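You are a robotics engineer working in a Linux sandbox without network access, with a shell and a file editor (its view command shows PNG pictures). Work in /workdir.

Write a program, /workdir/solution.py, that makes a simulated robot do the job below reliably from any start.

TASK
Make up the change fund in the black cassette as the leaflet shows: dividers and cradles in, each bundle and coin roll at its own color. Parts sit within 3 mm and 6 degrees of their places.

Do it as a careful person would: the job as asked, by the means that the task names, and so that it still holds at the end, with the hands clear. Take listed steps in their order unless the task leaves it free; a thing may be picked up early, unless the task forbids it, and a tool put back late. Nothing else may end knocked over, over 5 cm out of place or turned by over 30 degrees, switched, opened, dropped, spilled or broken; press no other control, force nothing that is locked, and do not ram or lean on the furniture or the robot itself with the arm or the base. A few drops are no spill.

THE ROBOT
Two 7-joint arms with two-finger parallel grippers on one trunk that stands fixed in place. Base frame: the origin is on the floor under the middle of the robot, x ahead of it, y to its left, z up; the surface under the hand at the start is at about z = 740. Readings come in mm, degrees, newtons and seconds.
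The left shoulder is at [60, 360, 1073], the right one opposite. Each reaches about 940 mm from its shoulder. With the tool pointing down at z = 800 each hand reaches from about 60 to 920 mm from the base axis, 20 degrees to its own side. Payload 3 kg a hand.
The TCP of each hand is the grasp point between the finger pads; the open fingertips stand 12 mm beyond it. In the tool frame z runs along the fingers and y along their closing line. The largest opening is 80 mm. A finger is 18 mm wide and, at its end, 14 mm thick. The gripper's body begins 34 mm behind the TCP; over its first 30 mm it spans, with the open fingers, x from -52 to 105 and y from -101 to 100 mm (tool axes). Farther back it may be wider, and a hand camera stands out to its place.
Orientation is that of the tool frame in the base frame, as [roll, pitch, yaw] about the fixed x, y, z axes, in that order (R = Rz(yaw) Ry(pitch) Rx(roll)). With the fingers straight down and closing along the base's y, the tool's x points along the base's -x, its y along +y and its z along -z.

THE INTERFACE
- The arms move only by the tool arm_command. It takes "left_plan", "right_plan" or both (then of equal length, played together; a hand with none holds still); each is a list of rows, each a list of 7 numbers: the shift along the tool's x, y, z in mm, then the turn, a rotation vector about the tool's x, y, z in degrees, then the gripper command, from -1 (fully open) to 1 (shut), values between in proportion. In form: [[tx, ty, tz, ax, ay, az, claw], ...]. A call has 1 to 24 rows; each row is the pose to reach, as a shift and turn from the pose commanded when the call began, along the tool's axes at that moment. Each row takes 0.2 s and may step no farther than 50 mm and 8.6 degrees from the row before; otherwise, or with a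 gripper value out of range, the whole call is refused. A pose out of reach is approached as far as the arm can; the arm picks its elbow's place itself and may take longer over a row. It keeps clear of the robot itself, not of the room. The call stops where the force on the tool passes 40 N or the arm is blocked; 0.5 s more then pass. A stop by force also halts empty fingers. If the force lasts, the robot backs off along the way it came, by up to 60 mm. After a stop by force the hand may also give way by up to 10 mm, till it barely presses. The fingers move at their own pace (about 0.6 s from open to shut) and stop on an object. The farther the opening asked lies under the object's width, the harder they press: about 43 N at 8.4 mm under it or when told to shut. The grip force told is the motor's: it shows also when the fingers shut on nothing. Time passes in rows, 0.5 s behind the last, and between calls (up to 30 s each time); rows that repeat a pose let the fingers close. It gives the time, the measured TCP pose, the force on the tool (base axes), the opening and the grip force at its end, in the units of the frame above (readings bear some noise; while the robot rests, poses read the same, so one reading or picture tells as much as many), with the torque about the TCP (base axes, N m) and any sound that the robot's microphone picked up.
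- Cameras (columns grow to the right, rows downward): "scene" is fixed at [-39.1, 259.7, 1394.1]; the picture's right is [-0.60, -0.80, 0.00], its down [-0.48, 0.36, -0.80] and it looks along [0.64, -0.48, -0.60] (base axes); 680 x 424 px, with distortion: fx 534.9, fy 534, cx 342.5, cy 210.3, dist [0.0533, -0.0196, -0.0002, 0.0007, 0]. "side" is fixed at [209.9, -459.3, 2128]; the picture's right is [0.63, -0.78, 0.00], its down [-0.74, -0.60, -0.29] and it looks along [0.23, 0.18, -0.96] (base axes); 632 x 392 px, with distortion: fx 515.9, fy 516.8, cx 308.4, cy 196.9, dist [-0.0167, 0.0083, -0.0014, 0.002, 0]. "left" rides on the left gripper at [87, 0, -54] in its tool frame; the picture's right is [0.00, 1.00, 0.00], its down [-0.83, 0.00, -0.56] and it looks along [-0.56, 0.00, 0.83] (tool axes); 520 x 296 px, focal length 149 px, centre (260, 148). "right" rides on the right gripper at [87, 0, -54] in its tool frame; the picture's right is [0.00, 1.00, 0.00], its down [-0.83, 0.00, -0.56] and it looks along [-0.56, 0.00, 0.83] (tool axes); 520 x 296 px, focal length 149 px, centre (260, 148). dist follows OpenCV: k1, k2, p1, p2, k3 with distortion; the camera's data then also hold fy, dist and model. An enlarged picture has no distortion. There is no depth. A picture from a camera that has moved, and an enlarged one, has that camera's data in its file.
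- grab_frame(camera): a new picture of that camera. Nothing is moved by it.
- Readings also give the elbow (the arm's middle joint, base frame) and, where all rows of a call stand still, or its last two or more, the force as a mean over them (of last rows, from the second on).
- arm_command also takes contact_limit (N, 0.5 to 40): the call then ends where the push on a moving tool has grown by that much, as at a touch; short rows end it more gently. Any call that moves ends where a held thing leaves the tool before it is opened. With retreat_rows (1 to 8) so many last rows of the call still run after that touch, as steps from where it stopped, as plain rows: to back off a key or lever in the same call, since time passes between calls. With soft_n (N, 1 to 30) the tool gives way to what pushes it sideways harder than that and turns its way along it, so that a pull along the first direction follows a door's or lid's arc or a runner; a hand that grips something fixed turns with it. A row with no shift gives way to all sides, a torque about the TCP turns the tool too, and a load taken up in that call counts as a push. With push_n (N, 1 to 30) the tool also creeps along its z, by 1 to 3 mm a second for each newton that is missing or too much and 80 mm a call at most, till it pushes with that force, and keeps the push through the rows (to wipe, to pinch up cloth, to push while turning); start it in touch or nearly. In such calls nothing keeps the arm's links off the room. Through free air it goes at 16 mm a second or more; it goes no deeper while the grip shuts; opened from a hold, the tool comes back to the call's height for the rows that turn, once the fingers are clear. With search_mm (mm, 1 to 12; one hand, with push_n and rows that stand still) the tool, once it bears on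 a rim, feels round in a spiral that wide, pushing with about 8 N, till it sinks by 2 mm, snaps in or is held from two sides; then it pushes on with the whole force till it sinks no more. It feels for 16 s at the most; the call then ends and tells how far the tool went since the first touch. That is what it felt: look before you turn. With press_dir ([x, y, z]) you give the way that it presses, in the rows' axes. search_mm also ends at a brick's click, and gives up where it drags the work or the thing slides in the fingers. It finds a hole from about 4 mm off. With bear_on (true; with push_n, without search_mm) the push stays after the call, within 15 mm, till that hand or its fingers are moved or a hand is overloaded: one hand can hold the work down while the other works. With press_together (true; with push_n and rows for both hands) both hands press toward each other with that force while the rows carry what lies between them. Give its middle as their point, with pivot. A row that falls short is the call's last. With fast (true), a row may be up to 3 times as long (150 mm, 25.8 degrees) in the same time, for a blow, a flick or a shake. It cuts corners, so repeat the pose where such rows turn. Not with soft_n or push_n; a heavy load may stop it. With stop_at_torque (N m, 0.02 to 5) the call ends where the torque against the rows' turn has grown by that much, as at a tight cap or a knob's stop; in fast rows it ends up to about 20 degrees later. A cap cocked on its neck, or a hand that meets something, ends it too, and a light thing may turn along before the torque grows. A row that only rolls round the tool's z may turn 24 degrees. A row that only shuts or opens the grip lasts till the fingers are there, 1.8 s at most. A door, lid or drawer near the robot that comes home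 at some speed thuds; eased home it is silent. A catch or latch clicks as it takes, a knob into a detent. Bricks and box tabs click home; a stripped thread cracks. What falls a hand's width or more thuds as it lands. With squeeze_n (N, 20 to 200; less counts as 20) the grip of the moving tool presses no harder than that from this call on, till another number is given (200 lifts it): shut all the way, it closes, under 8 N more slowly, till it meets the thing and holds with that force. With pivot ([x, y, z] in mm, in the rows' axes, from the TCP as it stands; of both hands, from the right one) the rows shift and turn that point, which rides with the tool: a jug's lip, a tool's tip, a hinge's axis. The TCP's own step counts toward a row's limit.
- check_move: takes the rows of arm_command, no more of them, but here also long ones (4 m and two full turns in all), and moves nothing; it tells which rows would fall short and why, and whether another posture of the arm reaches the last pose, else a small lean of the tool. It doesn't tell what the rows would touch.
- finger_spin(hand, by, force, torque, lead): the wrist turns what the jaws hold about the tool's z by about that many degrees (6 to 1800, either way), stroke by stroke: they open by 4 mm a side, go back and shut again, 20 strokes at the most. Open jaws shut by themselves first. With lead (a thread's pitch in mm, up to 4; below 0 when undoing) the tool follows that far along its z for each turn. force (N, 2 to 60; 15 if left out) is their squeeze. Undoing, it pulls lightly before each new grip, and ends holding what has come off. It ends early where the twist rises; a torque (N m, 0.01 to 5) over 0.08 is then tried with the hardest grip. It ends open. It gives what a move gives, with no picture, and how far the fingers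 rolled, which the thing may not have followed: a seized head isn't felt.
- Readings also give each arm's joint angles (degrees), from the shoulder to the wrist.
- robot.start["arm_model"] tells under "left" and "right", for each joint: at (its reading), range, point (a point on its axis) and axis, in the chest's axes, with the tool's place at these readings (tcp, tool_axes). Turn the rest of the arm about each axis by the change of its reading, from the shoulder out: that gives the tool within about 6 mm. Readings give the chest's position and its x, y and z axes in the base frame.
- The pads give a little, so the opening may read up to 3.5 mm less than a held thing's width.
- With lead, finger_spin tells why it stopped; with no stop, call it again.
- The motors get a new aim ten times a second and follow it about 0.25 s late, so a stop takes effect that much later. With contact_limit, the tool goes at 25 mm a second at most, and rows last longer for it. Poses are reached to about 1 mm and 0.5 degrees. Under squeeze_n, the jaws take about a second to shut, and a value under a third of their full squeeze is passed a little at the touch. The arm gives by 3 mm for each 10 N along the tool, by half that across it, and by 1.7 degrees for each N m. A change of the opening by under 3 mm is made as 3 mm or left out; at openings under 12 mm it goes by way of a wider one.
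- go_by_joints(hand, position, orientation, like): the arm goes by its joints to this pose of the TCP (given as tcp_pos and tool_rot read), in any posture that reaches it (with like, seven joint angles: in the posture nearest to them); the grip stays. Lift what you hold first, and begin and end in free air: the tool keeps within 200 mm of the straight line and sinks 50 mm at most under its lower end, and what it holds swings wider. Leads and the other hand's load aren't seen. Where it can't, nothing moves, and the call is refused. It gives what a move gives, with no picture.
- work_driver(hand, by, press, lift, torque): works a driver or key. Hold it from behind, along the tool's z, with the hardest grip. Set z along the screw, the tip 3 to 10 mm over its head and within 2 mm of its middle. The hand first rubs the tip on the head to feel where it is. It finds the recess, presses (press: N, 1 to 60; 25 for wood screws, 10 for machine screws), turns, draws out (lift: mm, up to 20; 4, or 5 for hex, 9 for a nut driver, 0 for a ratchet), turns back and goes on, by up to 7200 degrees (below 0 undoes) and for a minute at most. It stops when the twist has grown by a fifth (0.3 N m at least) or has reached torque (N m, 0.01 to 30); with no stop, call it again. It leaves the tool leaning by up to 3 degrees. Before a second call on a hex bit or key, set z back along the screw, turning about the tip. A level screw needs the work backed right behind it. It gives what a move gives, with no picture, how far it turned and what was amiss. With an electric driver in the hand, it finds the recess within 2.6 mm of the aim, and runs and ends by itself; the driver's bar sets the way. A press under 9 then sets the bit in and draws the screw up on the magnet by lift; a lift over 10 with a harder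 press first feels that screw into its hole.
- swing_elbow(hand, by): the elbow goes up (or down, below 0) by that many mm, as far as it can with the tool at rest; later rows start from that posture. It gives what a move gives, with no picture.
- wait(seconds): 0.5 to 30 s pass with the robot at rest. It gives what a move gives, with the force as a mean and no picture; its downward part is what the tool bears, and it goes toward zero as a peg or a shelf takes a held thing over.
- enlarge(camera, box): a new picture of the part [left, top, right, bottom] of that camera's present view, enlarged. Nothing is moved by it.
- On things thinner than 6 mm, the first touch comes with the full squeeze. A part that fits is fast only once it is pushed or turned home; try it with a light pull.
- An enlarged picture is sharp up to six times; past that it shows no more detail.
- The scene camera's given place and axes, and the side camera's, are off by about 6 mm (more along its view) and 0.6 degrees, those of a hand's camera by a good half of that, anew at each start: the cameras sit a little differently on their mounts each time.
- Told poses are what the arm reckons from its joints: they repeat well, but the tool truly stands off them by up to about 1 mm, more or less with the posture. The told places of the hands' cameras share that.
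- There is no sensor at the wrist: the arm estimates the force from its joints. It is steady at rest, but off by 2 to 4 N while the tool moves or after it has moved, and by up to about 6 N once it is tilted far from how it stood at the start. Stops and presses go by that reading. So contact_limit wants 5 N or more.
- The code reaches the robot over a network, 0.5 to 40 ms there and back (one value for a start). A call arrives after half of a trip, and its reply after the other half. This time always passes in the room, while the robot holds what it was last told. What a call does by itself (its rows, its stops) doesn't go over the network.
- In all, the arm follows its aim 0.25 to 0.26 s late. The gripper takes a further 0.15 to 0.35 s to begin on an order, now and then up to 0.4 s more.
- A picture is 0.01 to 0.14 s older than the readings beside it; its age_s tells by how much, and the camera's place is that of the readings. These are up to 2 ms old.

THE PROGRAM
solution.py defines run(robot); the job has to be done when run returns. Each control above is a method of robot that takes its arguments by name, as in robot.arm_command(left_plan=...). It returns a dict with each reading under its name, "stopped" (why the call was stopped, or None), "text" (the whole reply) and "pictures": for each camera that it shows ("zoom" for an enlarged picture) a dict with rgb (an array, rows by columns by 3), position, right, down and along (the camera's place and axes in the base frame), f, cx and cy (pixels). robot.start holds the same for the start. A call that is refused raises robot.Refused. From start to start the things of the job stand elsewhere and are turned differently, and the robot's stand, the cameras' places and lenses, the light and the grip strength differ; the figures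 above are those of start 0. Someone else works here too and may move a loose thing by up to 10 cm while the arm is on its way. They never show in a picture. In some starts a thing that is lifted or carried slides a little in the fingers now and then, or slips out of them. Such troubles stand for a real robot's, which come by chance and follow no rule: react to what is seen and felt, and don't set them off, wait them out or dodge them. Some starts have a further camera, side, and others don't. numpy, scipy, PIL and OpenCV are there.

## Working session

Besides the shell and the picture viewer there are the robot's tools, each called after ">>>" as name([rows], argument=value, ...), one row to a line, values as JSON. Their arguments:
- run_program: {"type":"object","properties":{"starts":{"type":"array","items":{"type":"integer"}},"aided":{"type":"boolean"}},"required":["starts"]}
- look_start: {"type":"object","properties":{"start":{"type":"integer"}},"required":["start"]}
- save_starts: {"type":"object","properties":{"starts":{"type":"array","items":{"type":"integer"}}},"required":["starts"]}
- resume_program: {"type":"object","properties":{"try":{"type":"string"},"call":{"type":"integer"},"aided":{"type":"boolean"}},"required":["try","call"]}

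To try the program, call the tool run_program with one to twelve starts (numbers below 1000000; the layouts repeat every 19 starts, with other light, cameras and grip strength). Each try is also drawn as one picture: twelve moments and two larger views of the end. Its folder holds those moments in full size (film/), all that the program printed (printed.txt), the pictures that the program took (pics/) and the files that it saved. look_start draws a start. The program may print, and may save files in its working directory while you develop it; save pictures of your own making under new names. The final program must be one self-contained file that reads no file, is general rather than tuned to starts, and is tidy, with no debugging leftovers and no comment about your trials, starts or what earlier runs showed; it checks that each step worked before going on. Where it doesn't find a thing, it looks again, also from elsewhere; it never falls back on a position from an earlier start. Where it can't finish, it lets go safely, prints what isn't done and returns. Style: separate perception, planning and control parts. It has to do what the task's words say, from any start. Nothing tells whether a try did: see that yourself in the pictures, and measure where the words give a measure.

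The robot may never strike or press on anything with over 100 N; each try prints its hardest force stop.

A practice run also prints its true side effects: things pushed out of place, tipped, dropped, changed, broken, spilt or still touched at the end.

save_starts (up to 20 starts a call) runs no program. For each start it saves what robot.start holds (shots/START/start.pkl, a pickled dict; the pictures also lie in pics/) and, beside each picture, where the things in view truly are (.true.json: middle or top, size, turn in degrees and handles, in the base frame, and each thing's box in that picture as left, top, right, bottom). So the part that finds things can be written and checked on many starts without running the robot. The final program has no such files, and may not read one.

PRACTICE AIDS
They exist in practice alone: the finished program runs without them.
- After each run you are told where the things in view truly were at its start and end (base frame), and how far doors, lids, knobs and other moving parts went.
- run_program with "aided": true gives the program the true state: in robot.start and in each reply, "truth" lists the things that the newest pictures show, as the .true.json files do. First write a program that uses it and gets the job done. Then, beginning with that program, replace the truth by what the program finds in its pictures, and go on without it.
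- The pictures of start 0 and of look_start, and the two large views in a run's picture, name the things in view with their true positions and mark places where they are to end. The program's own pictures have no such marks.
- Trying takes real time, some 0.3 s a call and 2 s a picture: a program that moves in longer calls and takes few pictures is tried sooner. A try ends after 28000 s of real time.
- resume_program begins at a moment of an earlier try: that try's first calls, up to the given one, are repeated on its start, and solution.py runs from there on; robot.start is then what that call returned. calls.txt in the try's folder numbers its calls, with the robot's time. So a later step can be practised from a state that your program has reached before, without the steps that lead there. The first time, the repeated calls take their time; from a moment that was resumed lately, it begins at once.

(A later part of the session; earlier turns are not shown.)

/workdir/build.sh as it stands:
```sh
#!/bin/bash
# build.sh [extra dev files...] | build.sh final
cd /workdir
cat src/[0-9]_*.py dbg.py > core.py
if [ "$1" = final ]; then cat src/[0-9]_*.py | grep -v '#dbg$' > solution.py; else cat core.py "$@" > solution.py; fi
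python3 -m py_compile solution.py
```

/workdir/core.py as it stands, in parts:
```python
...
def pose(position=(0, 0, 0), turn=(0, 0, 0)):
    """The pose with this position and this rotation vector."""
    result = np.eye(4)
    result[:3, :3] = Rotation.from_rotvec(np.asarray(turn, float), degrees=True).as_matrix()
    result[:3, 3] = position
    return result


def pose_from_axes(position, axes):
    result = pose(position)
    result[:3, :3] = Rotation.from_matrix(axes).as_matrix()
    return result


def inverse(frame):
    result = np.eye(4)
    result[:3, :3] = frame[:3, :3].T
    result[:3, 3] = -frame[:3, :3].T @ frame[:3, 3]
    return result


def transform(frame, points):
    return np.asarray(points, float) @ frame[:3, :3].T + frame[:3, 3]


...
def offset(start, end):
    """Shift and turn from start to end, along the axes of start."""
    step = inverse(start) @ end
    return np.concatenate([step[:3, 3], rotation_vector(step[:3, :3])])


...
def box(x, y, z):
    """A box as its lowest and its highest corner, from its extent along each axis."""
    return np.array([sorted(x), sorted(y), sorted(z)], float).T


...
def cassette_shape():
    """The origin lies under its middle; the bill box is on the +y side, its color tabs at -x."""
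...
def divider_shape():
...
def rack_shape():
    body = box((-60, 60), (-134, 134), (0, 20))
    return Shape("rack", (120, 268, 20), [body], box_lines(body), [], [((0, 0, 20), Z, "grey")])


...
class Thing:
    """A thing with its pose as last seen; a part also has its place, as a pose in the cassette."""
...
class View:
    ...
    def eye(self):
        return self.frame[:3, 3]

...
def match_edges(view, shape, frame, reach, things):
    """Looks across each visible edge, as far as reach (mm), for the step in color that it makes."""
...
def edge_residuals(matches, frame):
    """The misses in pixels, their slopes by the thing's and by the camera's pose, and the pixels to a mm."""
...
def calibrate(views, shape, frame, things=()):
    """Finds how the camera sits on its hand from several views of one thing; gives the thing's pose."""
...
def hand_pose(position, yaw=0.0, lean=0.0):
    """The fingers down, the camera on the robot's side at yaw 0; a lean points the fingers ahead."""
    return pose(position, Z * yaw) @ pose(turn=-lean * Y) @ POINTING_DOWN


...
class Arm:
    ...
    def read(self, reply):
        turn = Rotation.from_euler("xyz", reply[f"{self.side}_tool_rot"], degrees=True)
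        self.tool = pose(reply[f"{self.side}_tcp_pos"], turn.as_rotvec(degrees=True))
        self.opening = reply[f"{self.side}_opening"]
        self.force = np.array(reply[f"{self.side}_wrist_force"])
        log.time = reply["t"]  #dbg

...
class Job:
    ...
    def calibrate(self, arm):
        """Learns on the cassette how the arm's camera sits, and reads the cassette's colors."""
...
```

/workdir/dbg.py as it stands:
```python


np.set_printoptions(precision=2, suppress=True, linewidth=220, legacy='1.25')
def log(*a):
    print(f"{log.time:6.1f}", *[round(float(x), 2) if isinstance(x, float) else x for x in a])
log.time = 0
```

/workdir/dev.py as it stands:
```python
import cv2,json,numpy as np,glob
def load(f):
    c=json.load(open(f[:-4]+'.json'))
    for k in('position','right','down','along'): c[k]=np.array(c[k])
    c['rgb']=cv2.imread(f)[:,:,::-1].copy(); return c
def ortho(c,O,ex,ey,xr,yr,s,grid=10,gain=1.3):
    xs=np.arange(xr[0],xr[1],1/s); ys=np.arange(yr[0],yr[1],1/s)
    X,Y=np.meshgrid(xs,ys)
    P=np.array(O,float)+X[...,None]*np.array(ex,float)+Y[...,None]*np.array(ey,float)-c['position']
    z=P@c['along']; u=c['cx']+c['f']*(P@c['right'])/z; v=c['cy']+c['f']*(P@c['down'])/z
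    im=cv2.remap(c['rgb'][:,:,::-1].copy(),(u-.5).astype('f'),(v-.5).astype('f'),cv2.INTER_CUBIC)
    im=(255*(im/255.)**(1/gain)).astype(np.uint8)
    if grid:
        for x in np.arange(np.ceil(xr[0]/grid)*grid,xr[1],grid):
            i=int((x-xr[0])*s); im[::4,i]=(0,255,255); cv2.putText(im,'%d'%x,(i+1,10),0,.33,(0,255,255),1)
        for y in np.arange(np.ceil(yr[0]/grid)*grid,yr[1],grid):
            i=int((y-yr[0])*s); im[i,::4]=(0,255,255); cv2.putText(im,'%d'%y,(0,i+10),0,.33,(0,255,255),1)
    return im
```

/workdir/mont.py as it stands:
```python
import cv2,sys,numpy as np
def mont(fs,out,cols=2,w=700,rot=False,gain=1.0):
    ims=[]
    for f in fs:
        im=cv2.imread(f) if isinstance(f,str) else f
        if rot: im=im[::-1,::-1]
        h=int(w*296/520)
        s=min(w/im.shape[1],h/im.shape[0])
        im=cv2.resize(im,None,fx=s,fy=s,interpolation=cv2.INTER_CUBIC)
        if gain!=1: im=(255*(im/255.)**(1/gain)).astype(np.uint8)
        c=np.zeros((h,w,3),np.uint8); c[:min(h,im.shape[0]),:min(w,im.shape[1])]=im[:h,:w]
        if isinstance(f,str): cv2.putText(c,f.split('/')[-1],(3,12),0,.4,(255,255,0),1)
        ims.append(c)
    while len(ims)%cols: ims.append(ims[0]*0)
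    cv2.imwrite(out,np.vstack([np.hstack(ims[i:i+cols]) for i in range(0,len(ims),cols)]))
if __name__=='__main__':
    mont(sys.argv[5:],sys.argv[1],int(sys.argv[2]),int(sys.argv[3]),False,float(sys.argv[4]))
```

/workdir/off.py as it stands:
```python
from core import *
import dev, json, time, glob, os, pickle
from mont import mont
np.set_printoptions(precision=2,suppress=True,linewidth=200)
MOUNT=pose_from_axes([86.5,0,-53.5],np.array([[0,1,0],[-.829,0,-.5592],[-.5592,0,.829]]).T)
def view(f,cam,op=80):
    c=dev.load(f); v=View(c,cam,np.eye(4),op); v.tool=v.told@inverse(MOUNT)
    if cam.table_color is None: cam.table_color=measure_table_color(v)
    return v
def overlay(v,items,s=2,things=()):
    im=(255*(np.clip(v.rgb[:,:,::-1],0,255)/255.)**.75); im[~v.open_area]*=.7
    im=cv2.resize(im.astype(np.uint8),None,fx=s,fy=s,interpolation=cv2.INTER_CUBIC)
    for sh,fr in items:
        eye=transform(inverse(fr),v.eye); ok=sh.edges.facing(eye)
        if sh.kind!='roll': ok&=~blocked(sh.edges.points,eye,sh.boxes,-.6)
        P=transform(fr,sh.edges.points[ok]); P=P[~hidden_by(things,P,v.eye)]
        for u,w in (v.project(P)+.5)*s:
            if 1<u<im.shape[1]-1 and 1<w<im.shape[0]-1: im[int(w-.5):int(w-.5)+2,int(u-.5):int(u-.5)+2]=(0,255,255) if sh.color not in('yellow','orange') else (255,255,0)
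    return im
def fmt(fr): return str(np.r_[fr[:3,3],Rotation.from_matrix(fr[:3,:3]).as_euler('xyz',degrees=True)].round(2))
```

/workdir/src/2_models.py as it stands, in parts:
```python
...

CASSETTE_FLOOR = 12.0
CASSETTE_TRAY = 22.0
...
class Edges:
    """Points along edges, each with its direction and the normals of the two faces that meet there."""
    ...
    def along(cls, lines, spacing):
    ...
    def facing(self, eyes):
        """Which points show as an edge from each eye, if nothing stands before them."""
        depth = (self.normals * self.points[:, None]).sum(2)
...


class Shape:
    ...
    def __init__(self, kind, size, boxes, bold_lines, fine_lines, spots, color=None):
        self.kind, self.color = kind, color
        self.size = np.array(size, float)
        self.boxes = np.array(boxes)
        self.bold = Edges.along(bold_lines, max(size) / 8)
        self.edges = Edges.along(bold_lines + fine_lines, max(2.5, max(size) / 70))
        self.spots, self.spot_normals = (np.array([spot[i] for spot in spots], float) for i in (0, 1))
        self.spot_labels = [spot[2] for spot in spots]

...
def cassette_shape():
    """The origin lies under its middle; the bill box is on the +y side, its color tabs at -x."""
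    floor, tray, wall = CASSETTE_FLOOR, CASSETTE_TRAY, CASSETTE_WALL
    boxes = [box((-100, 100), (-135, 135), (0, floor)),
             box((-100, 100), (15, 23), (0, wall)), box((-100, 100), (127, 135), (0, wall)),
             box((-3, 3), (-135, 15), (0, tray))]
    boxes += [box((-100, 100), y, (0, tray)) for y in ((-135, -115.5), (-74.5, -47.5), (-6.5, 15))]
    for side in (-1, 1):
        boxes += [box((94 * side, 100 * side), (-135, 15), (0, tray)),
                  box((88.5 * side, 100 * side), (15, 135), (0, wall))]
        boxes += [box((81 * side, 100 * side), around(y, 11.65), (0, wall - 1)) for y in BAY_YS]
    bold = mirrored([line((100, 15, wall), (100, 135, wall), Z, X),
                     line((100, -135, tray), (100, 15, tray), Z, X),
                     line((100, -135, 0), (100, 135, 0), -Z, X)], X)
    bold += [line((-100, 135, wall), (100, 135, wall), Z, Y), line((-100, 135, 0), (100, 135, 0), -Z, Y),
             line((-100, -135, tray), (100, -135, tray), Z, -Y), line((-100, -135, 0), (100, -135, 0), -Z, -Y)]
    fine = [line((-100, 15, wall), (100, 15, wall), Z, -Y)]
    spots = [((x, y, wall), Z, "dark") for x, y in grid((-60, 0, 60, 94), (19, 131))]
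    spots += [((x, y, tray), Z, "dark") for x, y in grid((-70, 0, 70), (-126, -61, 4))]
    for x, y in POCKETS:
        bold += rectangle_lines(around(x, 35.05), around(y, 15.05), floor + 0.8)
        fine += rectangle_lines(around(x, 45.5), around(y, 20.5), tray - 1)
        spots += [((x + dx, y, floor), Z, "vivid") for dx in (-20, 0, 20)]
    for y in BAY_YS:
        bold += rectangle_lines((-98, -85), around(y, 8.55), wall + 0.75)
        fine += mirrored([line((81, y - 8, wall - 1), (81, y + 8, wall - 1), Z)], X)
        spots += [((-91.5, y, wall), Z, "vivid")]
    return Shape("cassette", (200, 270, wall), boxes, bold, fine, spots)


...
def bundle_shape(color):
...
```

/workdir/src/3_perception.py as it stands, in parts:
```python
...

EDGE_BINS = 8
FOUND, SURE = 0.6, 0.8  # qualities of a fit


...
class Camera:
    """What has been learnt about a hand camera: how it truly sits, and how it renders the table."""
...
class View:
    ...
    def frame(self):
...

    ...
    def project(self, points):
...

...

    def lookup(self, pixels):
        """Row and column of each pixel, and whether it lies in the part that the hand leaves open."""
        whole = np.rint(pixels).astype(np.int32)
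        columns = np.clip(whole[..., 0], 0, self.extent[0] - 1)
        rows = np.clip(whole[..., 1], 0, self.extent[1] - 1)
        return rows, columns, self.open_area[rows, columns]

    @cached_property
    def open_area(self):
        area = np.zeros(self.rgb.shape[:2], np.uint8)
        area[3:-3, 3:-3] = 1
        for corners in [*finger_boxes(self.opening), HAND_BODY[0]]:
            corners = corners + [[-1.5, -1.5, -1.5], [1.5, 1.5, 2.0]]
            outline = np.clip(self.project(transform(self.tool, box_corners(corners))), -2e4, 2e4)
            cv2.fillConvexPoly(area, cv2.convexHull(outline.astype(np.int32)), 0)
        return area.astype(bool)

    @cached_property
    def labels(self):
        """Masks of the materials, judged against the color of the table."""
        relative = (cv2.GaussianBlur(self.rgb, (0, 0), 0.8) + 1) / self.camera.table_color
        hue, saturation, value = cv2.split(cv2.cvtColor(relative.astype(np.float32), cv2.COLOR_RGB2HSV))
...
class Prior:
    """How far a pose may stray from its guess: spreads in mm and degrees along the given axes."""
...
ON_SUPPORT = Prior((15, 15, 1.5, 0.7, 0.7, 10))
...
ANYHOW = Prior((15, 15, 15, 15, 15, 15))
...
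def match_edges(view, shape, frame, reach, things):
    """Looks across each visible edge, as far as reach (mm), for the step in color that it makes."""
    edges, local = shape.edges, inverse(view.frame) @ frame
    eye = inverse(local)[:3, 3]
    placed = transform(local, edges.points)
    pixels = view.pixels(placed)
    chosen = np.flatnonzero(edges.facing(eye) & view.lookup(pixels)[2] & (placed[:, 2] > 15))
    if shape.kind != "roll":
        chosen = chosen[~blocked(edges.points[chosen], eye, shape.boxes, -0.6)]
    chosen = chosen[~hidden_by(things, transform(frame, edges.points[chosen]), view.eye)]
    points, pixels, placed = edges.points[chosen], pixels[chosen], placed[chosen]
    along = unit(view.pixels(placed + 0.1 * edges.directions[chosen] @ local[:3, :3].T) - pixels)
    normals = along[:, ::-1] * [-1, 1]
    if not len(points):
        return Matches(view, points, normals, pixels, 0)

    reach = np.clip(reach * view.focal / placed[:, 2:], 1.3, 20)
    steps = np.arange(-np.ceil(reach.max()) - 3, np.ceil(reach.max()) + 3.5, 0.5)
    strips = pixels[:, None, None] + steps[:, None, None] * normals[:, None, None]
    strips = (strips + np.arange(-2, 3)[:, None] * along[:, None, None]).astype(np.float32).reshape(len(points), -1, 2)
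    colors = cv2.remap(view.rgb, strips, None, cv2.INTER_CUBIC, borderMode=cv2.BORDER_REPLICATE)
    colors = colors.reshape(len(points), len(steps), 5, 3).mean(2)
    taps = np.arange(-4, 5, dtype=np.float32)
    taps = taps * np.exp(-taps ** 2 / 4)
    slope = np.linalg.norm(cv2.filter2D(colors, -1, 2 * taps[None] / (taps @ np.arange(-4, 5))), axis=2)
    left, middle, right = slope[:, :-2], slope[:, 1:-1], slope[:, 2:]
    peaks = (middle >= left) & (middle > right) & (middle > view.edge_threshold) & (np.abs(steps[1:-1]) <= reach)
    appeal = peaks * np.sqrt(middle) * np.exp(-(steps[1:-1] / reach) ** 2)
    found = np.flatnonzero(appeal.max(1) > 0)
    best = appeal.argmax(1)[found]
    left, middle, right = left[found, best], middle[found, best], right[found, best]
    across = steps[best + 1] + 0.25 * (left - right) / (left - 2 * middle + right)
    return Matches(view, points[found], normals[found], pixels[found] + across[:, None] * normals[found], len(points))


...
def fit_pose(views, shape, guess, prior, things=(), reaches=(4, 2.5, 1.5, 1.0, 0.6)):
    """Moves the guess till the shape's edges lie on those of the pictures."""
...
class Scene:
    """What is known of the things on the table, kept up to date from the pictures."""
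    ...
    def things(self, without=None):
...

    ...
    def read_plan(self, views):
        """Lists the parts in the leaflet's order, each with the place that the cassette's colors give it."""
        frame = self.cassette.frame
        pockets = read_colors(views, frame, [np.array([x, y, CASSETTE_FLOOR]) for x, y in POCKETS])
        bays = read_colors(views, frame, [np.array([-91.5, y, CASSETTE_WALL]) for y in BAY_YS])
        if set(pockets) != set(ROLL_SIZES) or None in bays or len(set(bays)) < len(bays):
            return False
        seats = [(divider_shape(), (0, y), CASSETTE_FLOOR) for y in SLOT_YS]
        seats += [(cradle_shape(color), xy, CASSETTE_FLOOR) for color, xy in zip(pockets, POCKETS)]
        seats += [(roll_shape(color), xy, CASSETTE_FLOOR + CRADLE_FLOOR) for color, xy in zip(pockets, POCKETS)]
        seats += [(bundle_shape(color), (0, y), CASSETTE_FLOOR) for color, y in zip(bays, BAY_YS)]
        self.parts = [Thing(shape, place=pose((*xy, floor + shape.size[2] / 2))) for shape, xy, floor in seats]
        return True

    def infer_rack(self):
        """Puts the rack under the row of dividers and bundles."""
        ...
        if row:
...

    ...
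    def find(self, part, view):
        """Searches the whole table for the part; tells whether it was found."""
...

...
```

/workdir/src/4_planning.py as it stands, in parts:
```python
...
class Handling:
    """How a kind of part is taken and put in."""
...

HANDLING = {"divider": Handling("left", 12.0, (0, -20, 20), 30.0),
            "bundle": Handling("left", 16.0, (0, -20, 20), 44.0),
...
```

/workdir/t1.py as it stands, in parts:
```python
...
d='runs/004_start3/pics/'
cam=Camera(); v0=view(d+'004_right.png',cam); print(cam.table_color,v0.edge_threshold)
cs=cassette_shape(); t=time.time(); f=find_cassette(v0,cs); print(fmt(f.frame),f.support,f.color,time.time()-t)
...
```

View /workdir/v/a.png

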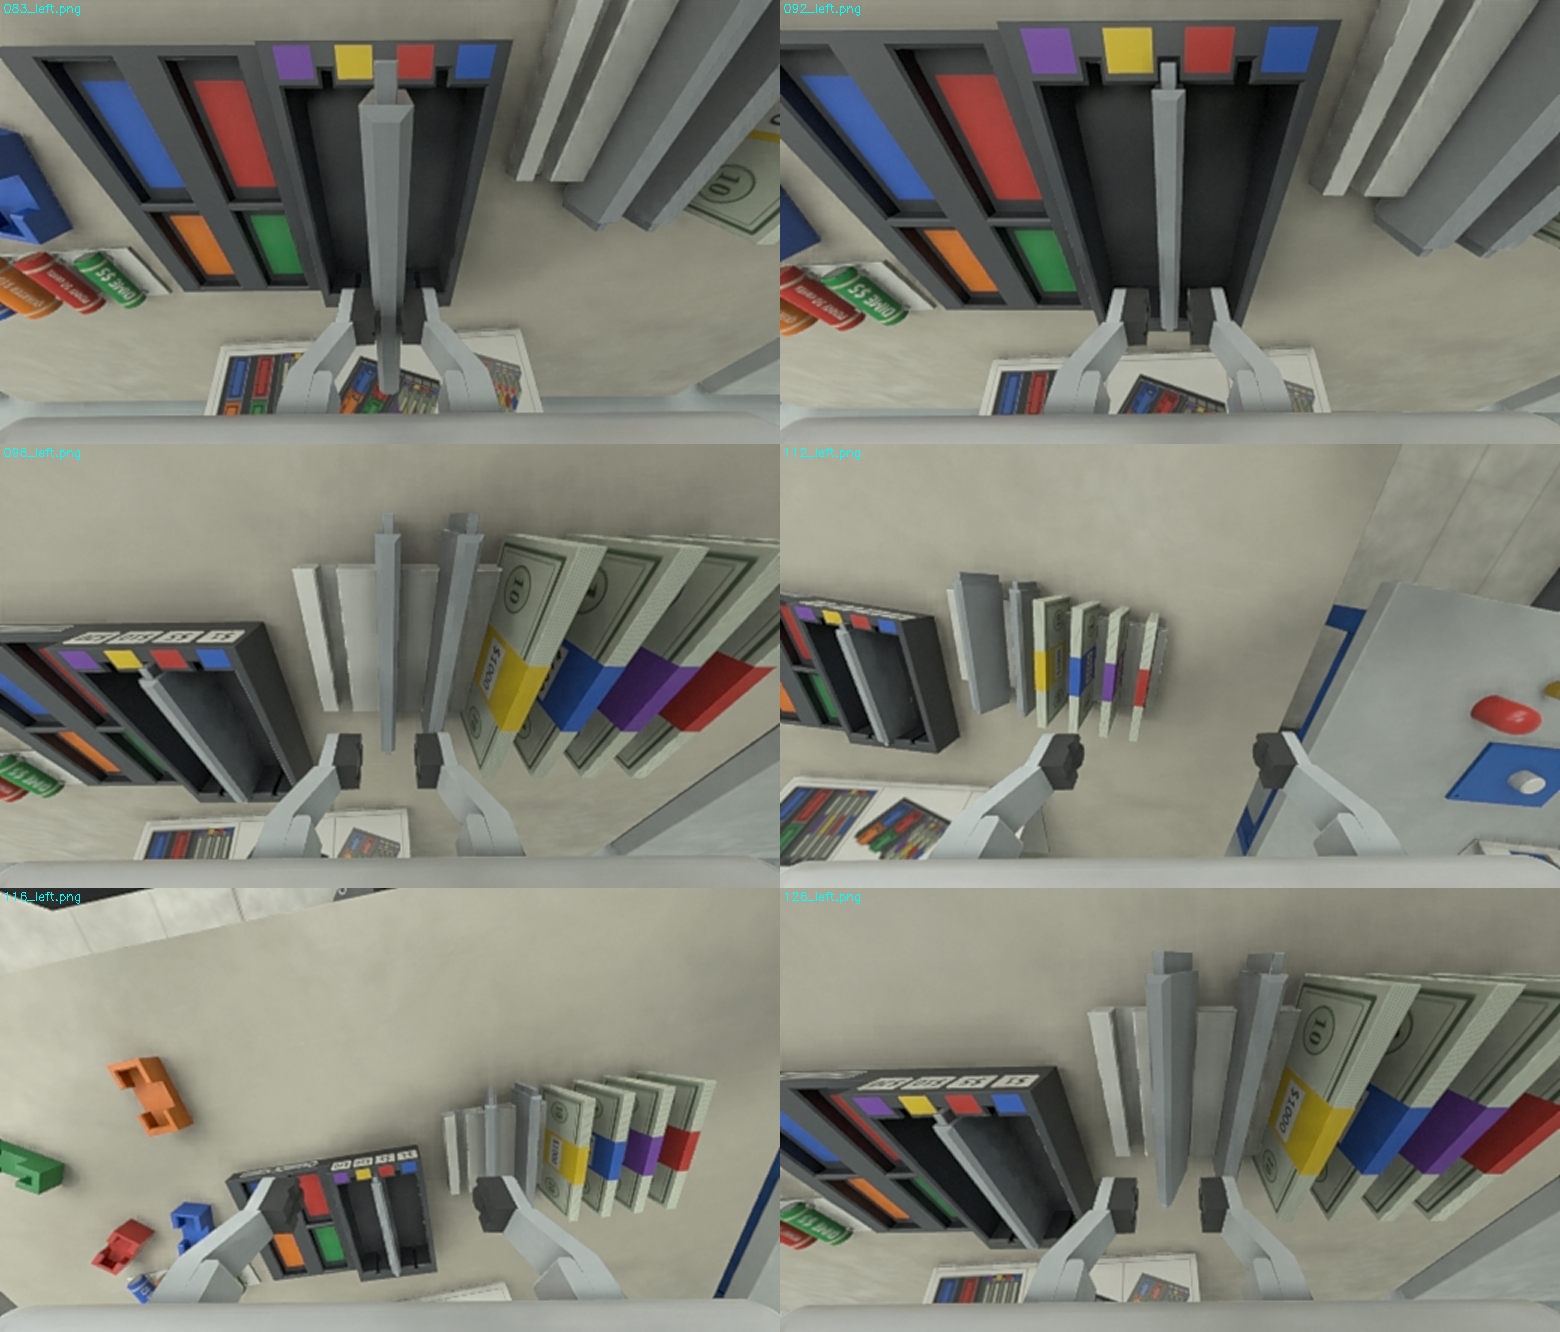

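```bash
cd /workdir && cat > t2.py <<'EOF'
from off import *
cam=Camera(); cam.mount_error=pose([ 0.53 , 0.51, -2.17],[  0.16,  0.25,  0.24])
ims=[]
view('runs/010_start0/pics/008_left.png',cam)
cs=cassette_shape(); d=divider_shape()
for f,op in (('092',18),('096',24),('112',80),('126',28)):
    v=view(f'runs/010_start0/pics/{f}_left.png',cam,op)
    C=fit_pose([v],cs,pose((625,-230,740)),ON_SUPPORT); print(fmt(C.frame))
    for z in (30,34):
        D=fit_pose([v],d,C.frame@pose((0,75,z)),ANYHOW,[Thing(cs,C.frame)]); print('  ',fmt(inverse(C.frame)@D.frame),round(D.support,2))
    im=overlay(v,[(d,C.frame@pose((0,75,30)))],4,things=[Thing(cs,C.frame)])
    u=(v.project(transform(C.frame,[(0,75,40)]))[0]*4).astype(int); x0=max(0,u[0]-350); y0=max(0,u[1]-450)
    ims.append(im[y0:y0+760,x0:x0+700])
cv2.imwrite('v/a.png',np.hstack([cv2.resize(i,(525,570)) for i in ims[:3]]))
EOF
python3 t2.py
```

```text
[ 624.78 -229.26  740.21   -0.07    0.11   -0.07]
   [ 0.09 74.74 33.05 -0.1   0.02 -0.13] 0.92
   [ 0.39 74.88 33.25  0.28 -0.52 -0.12] 0.92
[ 625.77 -231.82  739.02   -0.13   -0.05   -0.2 ]
   [-4.94 80.59 35.1  -2.16  1.24 -1.46] 0.82
   [ 4.92 69.95 28.68  9.57 -1.51  2.16] 0.83
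[ 625.78 -232.85  738.34   -0.16    0.11   -0.19]
   [-7.41 88.62 40.91 -2.42  1.97 -2.79] 0.88
   [-5.26 85.94 40.69  7.86  2.26 -3.31] 0.83
[ 625.56 -231.37  739.37   -0.15   -0.07   -0.16]
   [-4.44 80.61 35.52 -2.4   1.   -1.11] 0.81
   [ 1.08 74.02 31.28 10.8  -0.56  0.77] 0.69
```

View /workdir/v/a.png

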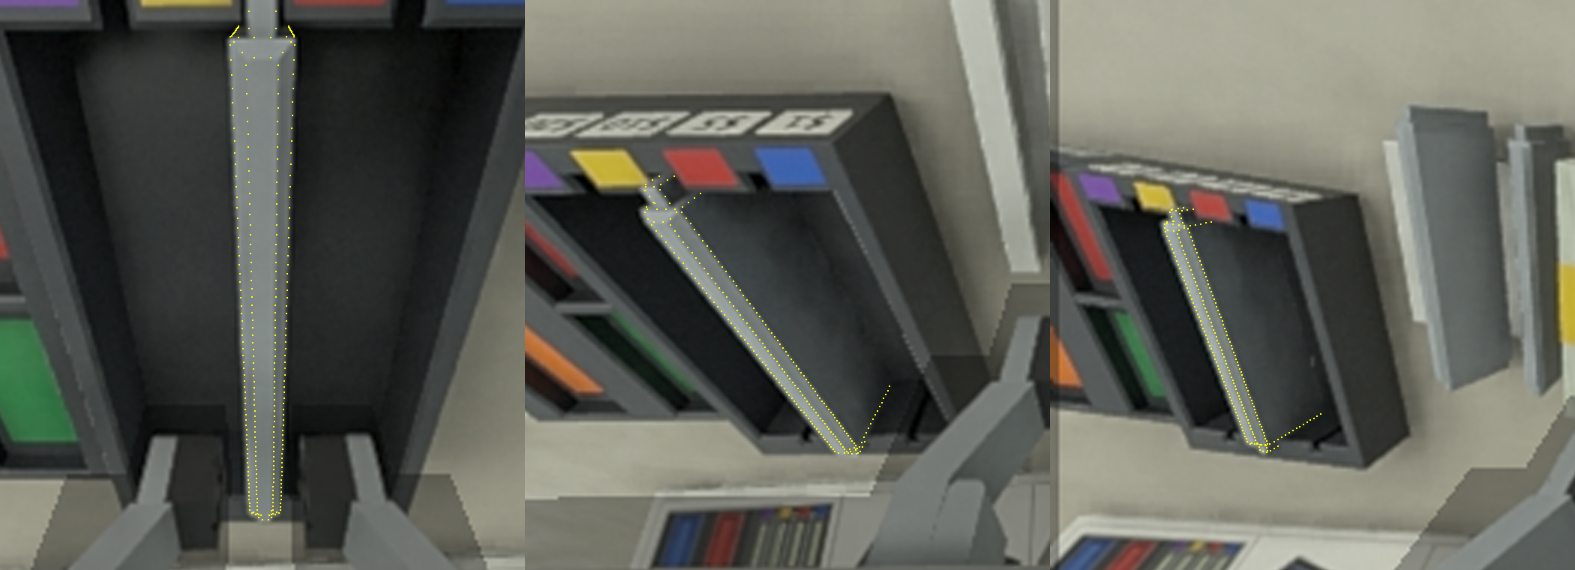

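```bash
cd /workdir && cat > t3.py <<'EOF'
from off import *
import core
def contrast(m):
    g=m.view.rgb0.mean(2)
    a=cv2.remap(g,(m.targets+2*m.normals).astype('f')[None],None,cv2.INTER_LINEAR)[0]
    b=cv2.remap(g,(m.targets-2*m.normals).astype('f')[None],None,cv2.INTER_LINEAR)[0]
    return (a-b)/(a+b)
cs=cassette_shape()
for run,files,C0 in (('010_start0',['004_left','008_left','022_left','026_left','092_left','096_left','112_left'],(625,-230,740)),('008_start3',['023_left','027_left','046_left'],(625,-130,740)),('008_start3',['004_right','008_right'],(625,-130,740)),('008_start3',['011_zoom','015_zoom','018_zoom'],(625,-130,740))):
  for gam in (1,1.6,2.2):
    cam=Camera(); V=[view(f'runs/{run}/pics/{f}.png',cam,80 if f[:3] not in('092','096') else 20) for f in files]
    for v in V:
        v.rgb0=v.rgb.copy(); v.labels; v.edge_threshold; v.rgb=(140*(v.rgb/140)**gam/gam**.5).astype('f'); v.edge_threshold*=1 if gam==1 else .6
    C=calibrate(V,cs,pose(C0))
    out=[]
    for v in V:
        f=fit_pose([v],cs,C,ON_SUPPORT); m=match_edges(v,cs,f.frame,1.0,())
        r,S,_,sc=edge_residuals(m,f.frame); c=contrast(m); ok=np.abs(r)<.8
        x=np.linalg.lstsq(np.c_[S,c][ok],r[ok],rcond=None)[0]; out.append(x[-1])
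    print(run,gam,fmt(C),offset(np.eye(4),cam.mount_error),np.array(out))
EOF
python3 t3.py
```

```text
010_start0 1 [ 623.76 -230.25  739.34   -0.02    0.03    0.01] [-0.22 -1.07 -2.28  0.11  0.33  0.15] [ 0.19 -0.09  0.13  0.09  0.42  0.39  0.31]
010_start0 1.6 [ 623.89 -229.76  739.36    0.      0.04    0.02] [ 0.28 -0.83 -2.22  0.16  0.33  0.14] [ 0.   -0.27 -0.15 -0.11  0.17  0.2   0.34]
010_start0 2.2 [ 624.15 -229.69  739.55    0.02   -0.01   -0.01] [ 0.47 -0.61 -2.15  0.13  0.3   0.16] [-0.25 -0.41 -0.28 -0.27 -0.04  0.05  0.32]
008_start3 1 [ 621.75 -131.68  739.71    0.01    0.02    0.02] [-3.83 -2.2  -5.16 -0.04  0.19  0.01] [ 0.1  -0.09 -0.05]
008_start3 1.6 [ 621.96 -131.53  739.79    0.06    0.02    0.  ] [-3.55 -1.84 -5.04  0.    0.16  0.  ] [-0.09 -0.22 -0.27]
008_start3 2.2 [ 622.08 -131.34  739.85    0.11    0.03    0.01] [-3.33 -1.53 -4.92  0.04  0.15 -0.  ] [-0.06 -0.38 -0.34]
008_start3 1 [ 621.95 -133.63  739.46   -0.03    0.06   -0.07] [ 0.17 -2.06 -0.73  0.15 -0.02 -0.21] [ 0.25 -0.08]
008_start3 1.6 [ 622.34 -133.58  739.55    0.      0.04   -0.07] [ 0.16 -1.78 -0.54  0.14 -0.01 -0.2 ] [ 0.05 -0.16]
008_start3 2.2 [ 622.52 -133.63  739.66    0.02    0.03   -0.07] [ 0.15 -1.55 -0.46  0.15 -0.02 -0.2 ] [-0.14 -0.31]
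008_start3 1 [ 625.18 -129.67  739.51   -0.01    0.03    0.08] [ 3.49 -0.03  1.21  0.09  0.12 -0.3 ] [0.26 0.17 0.25]
008_start3 1.6 [ 625.17 -129.66  739.56   -0.01    0.03    0.08] [ 3.5  -0.04  1.19  0.09  0.11 -0.29] [ 0.04 -0.02  0.08]
008_start3 2.2 [ 625.19 -129.67  739.57   -0.01    0.02    0.07] [ 3.51 -0.03  1.21  0.1   0.11 -0.27] [-0.16 -0.23 -0.09]
```

```bash
cd /workdir && python3 - <<'EOF'
p='src/3_perception.py'; s=open(p).read()
s=s.replace('''    @cached_property
    def edge_threshold(self):''','''    @cached_property
    def light(self):
        """The picture on a scale of brightness on which blur does not shift an edge."""
        return (self.rgb + 1) ** BLUR_GAMMA

    @cached_property
    def edge_threshold(self):''')
s=s.replace("EDGE_BINS = 8\n","EDGE_BINS = 8\nBLUR_GAMMA = 1.6\n")
s=s.replace("cv2.remap(view.rgb, strips, None, cv2.INTER_CUBIC","cv2.remap(view.light, strips, None, cv2.INTER_CUBIC")
s=s.replace('''    slope = np.linalg.norm(cv2.filter2D(colors, -1, 2 * taps[None] / (taps @ np.arange(-4, 5))), axis=2)
    left, middle, right = slope[:, :-2], slope[:, 1:-1], slope[:, 2:]
    peaks = (middle >= left) & (middle > right) & (middle > view.edge_threshold) & (np.abs(steps[1:-1]) <= reach)
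    appeal = peaks * np.sqrt(middle) * np.exp(-(steps[1:-1] / reach) ** 2)
''','''    slope = np.linalg.norm(cv2.filter2D(colors, -1, 2 * taps[None] / (taps @ np.arange(-4, 5))), axis=2)
    left, middle, right = slope[:, :-2], slope[:, 1:-1], slope[:, 2:]
    step = middle / BLUR_GAMMA / np.maximum(colors[:, 1:-1].mean(2), 1) ** (1 - 1 / BLUR_GAMMA)
    peaks = (middle >= left) & (middle > right) & (step > view.edge_threshold) & (np.abs(steps[1:-1]) <= reach)
    appeal = peaks * np.sqrt(step) * np.exp(-(steps[1:-1] / reach) ** 2)
''')
s=s.replace('''    chosen = np.flatnonzero(edges.facing(eye) & view.lookup(pixels)[2] & (placed[:, 2] > 15))
''','''    resolved = (placed[:, 2] > 15) & (shape.is_bold | (view.focal > 0.9 * placed[:, 2]))
    chosen = np.flatnonzero(edges.facing(eye) & view.lookup(pixels)[2] & resolved)
''')
s=s.replace("seats = [(divider_shape(), (0, y), CASSETTE_FLOOR)","seats = [(divider_shape(), (0, y), BILL_FLOOR)").replace("seats += [(bundle_shape(color), (0, y), CASSETTE_FLOOR)","seats += [(bundle_shape(color), (0, y), BILL_FLOOR)")
s=s.replace("CASSETTE_FLOOR","POCKET_FLOOR")
open(p,'w').write(s)
p='src/2_models.py'; s=open(p).read()
s=s.replace("CASSETTE_FLOOR = 12.0","BILL_FLOOR = 8.0\nPOCKET_FLOOR = 12.0").replace("CASSETTE_FLOOR","POCKET_FLOOR")
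s=s.replace("boxes = [box((-100, 100), (-135, 135), (0, floor)),","boxes = [box((-100, 100), (-135, 15), (0, floor)), box((-100, 100), (15, 135), (0, BILL_FLOOR)),")
s=s.replace('''        self.edges = Edges.along(bold_lines + fine_lines, max(2.5, max(size) / 70))
''','''        spacing = max(2.5, max(size) / 70)
        self.edges = Edges.along(bold_lines + fine_lines, spacing)
        self.is_bold = np.arange(len(self.edges.points)) < len(Edges.along(bold_lines, spacing).points)
''')
open(p,'w').write(s)
p='src/4_planning.py'; s=open(p).read()
s=s.replace('Handling("left", 12.0, (0, -20, 20), 30.0)','Handling("left", 13.0, (0, -20, 20), 34.0)')
open(p,'w').write(s)
EOF
./build.sh; cat > t2.py <<'EOF'
from off import *
cam=Camera(); cam.mount_error=pose([ 0.53 , 0.51, -2.17],[  0.16,  0.25,  0.24])
ims=[]
view('runs/010_start0/pics/008_left.png',cam)
for f in ('022','026','029','033'):
    v=view(f'runs/010_start0/pics/{f}_left.png',cam)
    sc=Scene(); sc.cassette.frame=pose((625,-230,740))
    sc.parts=[Thing(bundle_shape(c),place=pose()) for c in('red','blue','yellow','purple')]+[Thing(divider_shape(),place=pose()) for _ in range(3)]
    for p in sc.parts:
        if sc.find(p,v): sc.infer_rack()
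    im=overlay(v,[(p.shape,p.frame) for p in sc.parts if p.frame is not None],4,things=sc.things())
    u=(v.project(np.array([[547,40,770.]]))[0]*4).astype(int); x0=max(0,u[0]-400); y0=max(0,u[1]-230)
    ims.append(im[y0:y0+460,x0:x0+800])
mont(ims,'v/a.png',2,780)
cs=cassette_shape(); d=divider_shape()
for f,op in (('092',18),('096',24),('112',80),('126',28)):
    v=view(f'runs/010_start0/pics/{f}_left.png',cam,op)
    C=fit_pose([v],cs,pose((625,-230,740)),ON_SUPPORT); print(fmt(C.frame))
    D=fit_pose([v],d,C.frame@pose((0,75,30)),ANYHOW,[Thing(cs,C.frame)]); print('  ',fmt(inverse(C.frame)@D.frame),round(D.support,2))
EOF
python3 t2.py | grep -v bundle
```

```text
   0.0 survey divider (0.67, 0.9, array([550.23,  36.94, 766.29,  -0.39,   0.01,  -3.6 ]))
   0.0 survey divider (0.57, 0.98, array([545.66,   1.01, 766.97,  -0.33,  -0.2 ,  -0.9 ]))
   0.0 survey divider (0.57, 0.98, array([545.66,   1.01, 766.97,  -0.33,  -0.2 ,  -0.9 ]))
   0.0 survey divider (0.85, 1.0, array([548.58,  38.48, 767.47,  -0.59,   0.1 ,  -1.13]))
   0.0 survey divider (0.88, 1.0, array([543.16,   0.66, 767.06,  -0.3 ,   0.11,  -1.38]))
   0.0 survey divider None
   0.0 survey divider (0.31, 0.66, array([501.71, 430.34, 766.57,  -0.16,   0.09,  -3.01]))
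   0.0 survey divider (0.31, 0.66, array([501.71, 430.34, 766.57,  -0.16,   0.09,  -3.01]))
   0.0 survey divider (0.31, 0.66, array([501.71, 430.34, 766.57,  -0.16,   0.09,  -3.01]))
   0.0 survey divider (0.8, 1.0, array([546.  , -37.08, 766.77,   0.56,   0.01,  -0.73]))
   0.0 survey divider (0.48, 0.81, array([527.48, -46.92, 766.98,  -0.23,  -0.07,  -2.72]))
   0.0 survey divider (0.48, 0.81, array([527.48, -46.92, 766.98,  -0.23,  -0.07,  -2.72]))
[ 624.8  -229.26  740.26   -0.05    0.06   -0.07]
   [ 1.48 75.08 33.52  0.83 -2.79 -0.09] 0.85
[ 625.66 -231.64  739.08   -0.11   -0.08   -0.11]
   [-2.47 77.97 32.57 -0.55  0.98 -1.  ] 0.79
[ 625.97 -232.7   738.33   -0.07    0.05   -0.13]
   [-1.58 77.91 32.16  0.18  0.29 -0.34] 0.86
[ 625.5  -230.99  739.57   -0.08   -0.1    -0.11]
   [-2.22 78.51 33.44 -1.41  0.45 -0.36] 0.75
```

View /workdir/v/a.png

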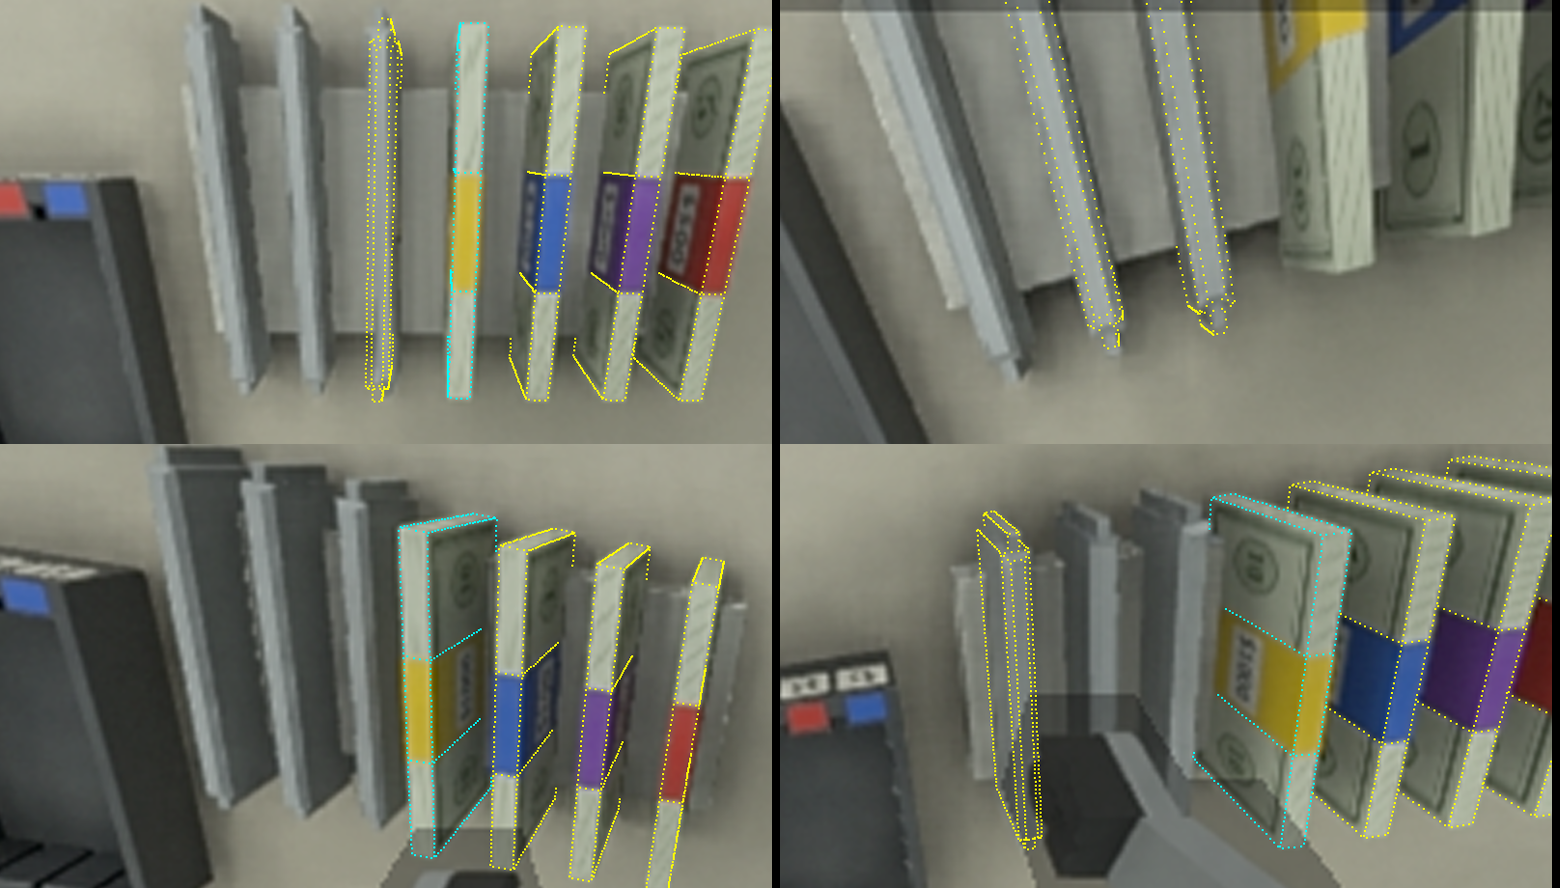

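```bash
cd /workdir && cat > t2.py <<'EOF'
from off import *
cam=Camera(); cam.mount_error=pose([ 0.53 , 0.51, -2.17],[  0.16,  0.25,  0.24])
view('runs/010_start0/pics/008_left.png',cam)
d=divider_shape(); ims=[]
c=json.load(open('runs/010_start0/pics/000_left.json')); st=pickle.load(open('shots/0/start.pkl','rb'))
tool=pose(st['left_tcp_pos'],Rotation.from_euler('xyz',st['left_tool_rot'],degrees=True).as_rotvec(degrees=True))
told=pose_from_axes(c['position'],np.column_stack([c['right'],c['down'],c['along']])); M=inverse(tool)@told; print(M[:3,3])
v=view('runs/010_start0/pics/083_left.png',cam,10.8); v.tool=v.told@inverse(M)
nom=v.tool@inverse(hand_pose((0,0,21.7)))
f=fit_pose([v],d,nom,Prior((10,.7,10,1,10,.7),v.tool[:3,:3])); print(offset(nom,f.frame),f.support)
for fr in (nom@pose((0,.3,0)),f.frame):
    im=overlay(v,[(d,fr)],8); ims.append(im[200:1100,1830:2310])
v=view('runs/010_start0/pics/096_left.png',cam,24)
fr=pose((546,0,767),(0,0,-1)); R=[Thing(rack_shape(),pose((547,76,740),(0,0,-1)))]
f=fit_pose([v],d,fr,ON_SUPPORT,R); print(fmt(f.frame),f.support)
im=overlay(v,[(d,f.frame),(d,f.frame@pose((0,38,0)))],8,things=R); ims.append(im[280:1180,1900:2650])
cv2.imwrite('v/a.png',np.hstack(ims))
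EOF
python3 t2.py
```

```text
[ 86.     0.25 -53.  ]
[-1.03  0.4   1.96  0.73  0.91 -0.09] 0.9488636363636364
[546.4    0.5  767.45  -0.37  -0.2   -0.99] 0.8333333333333334
```

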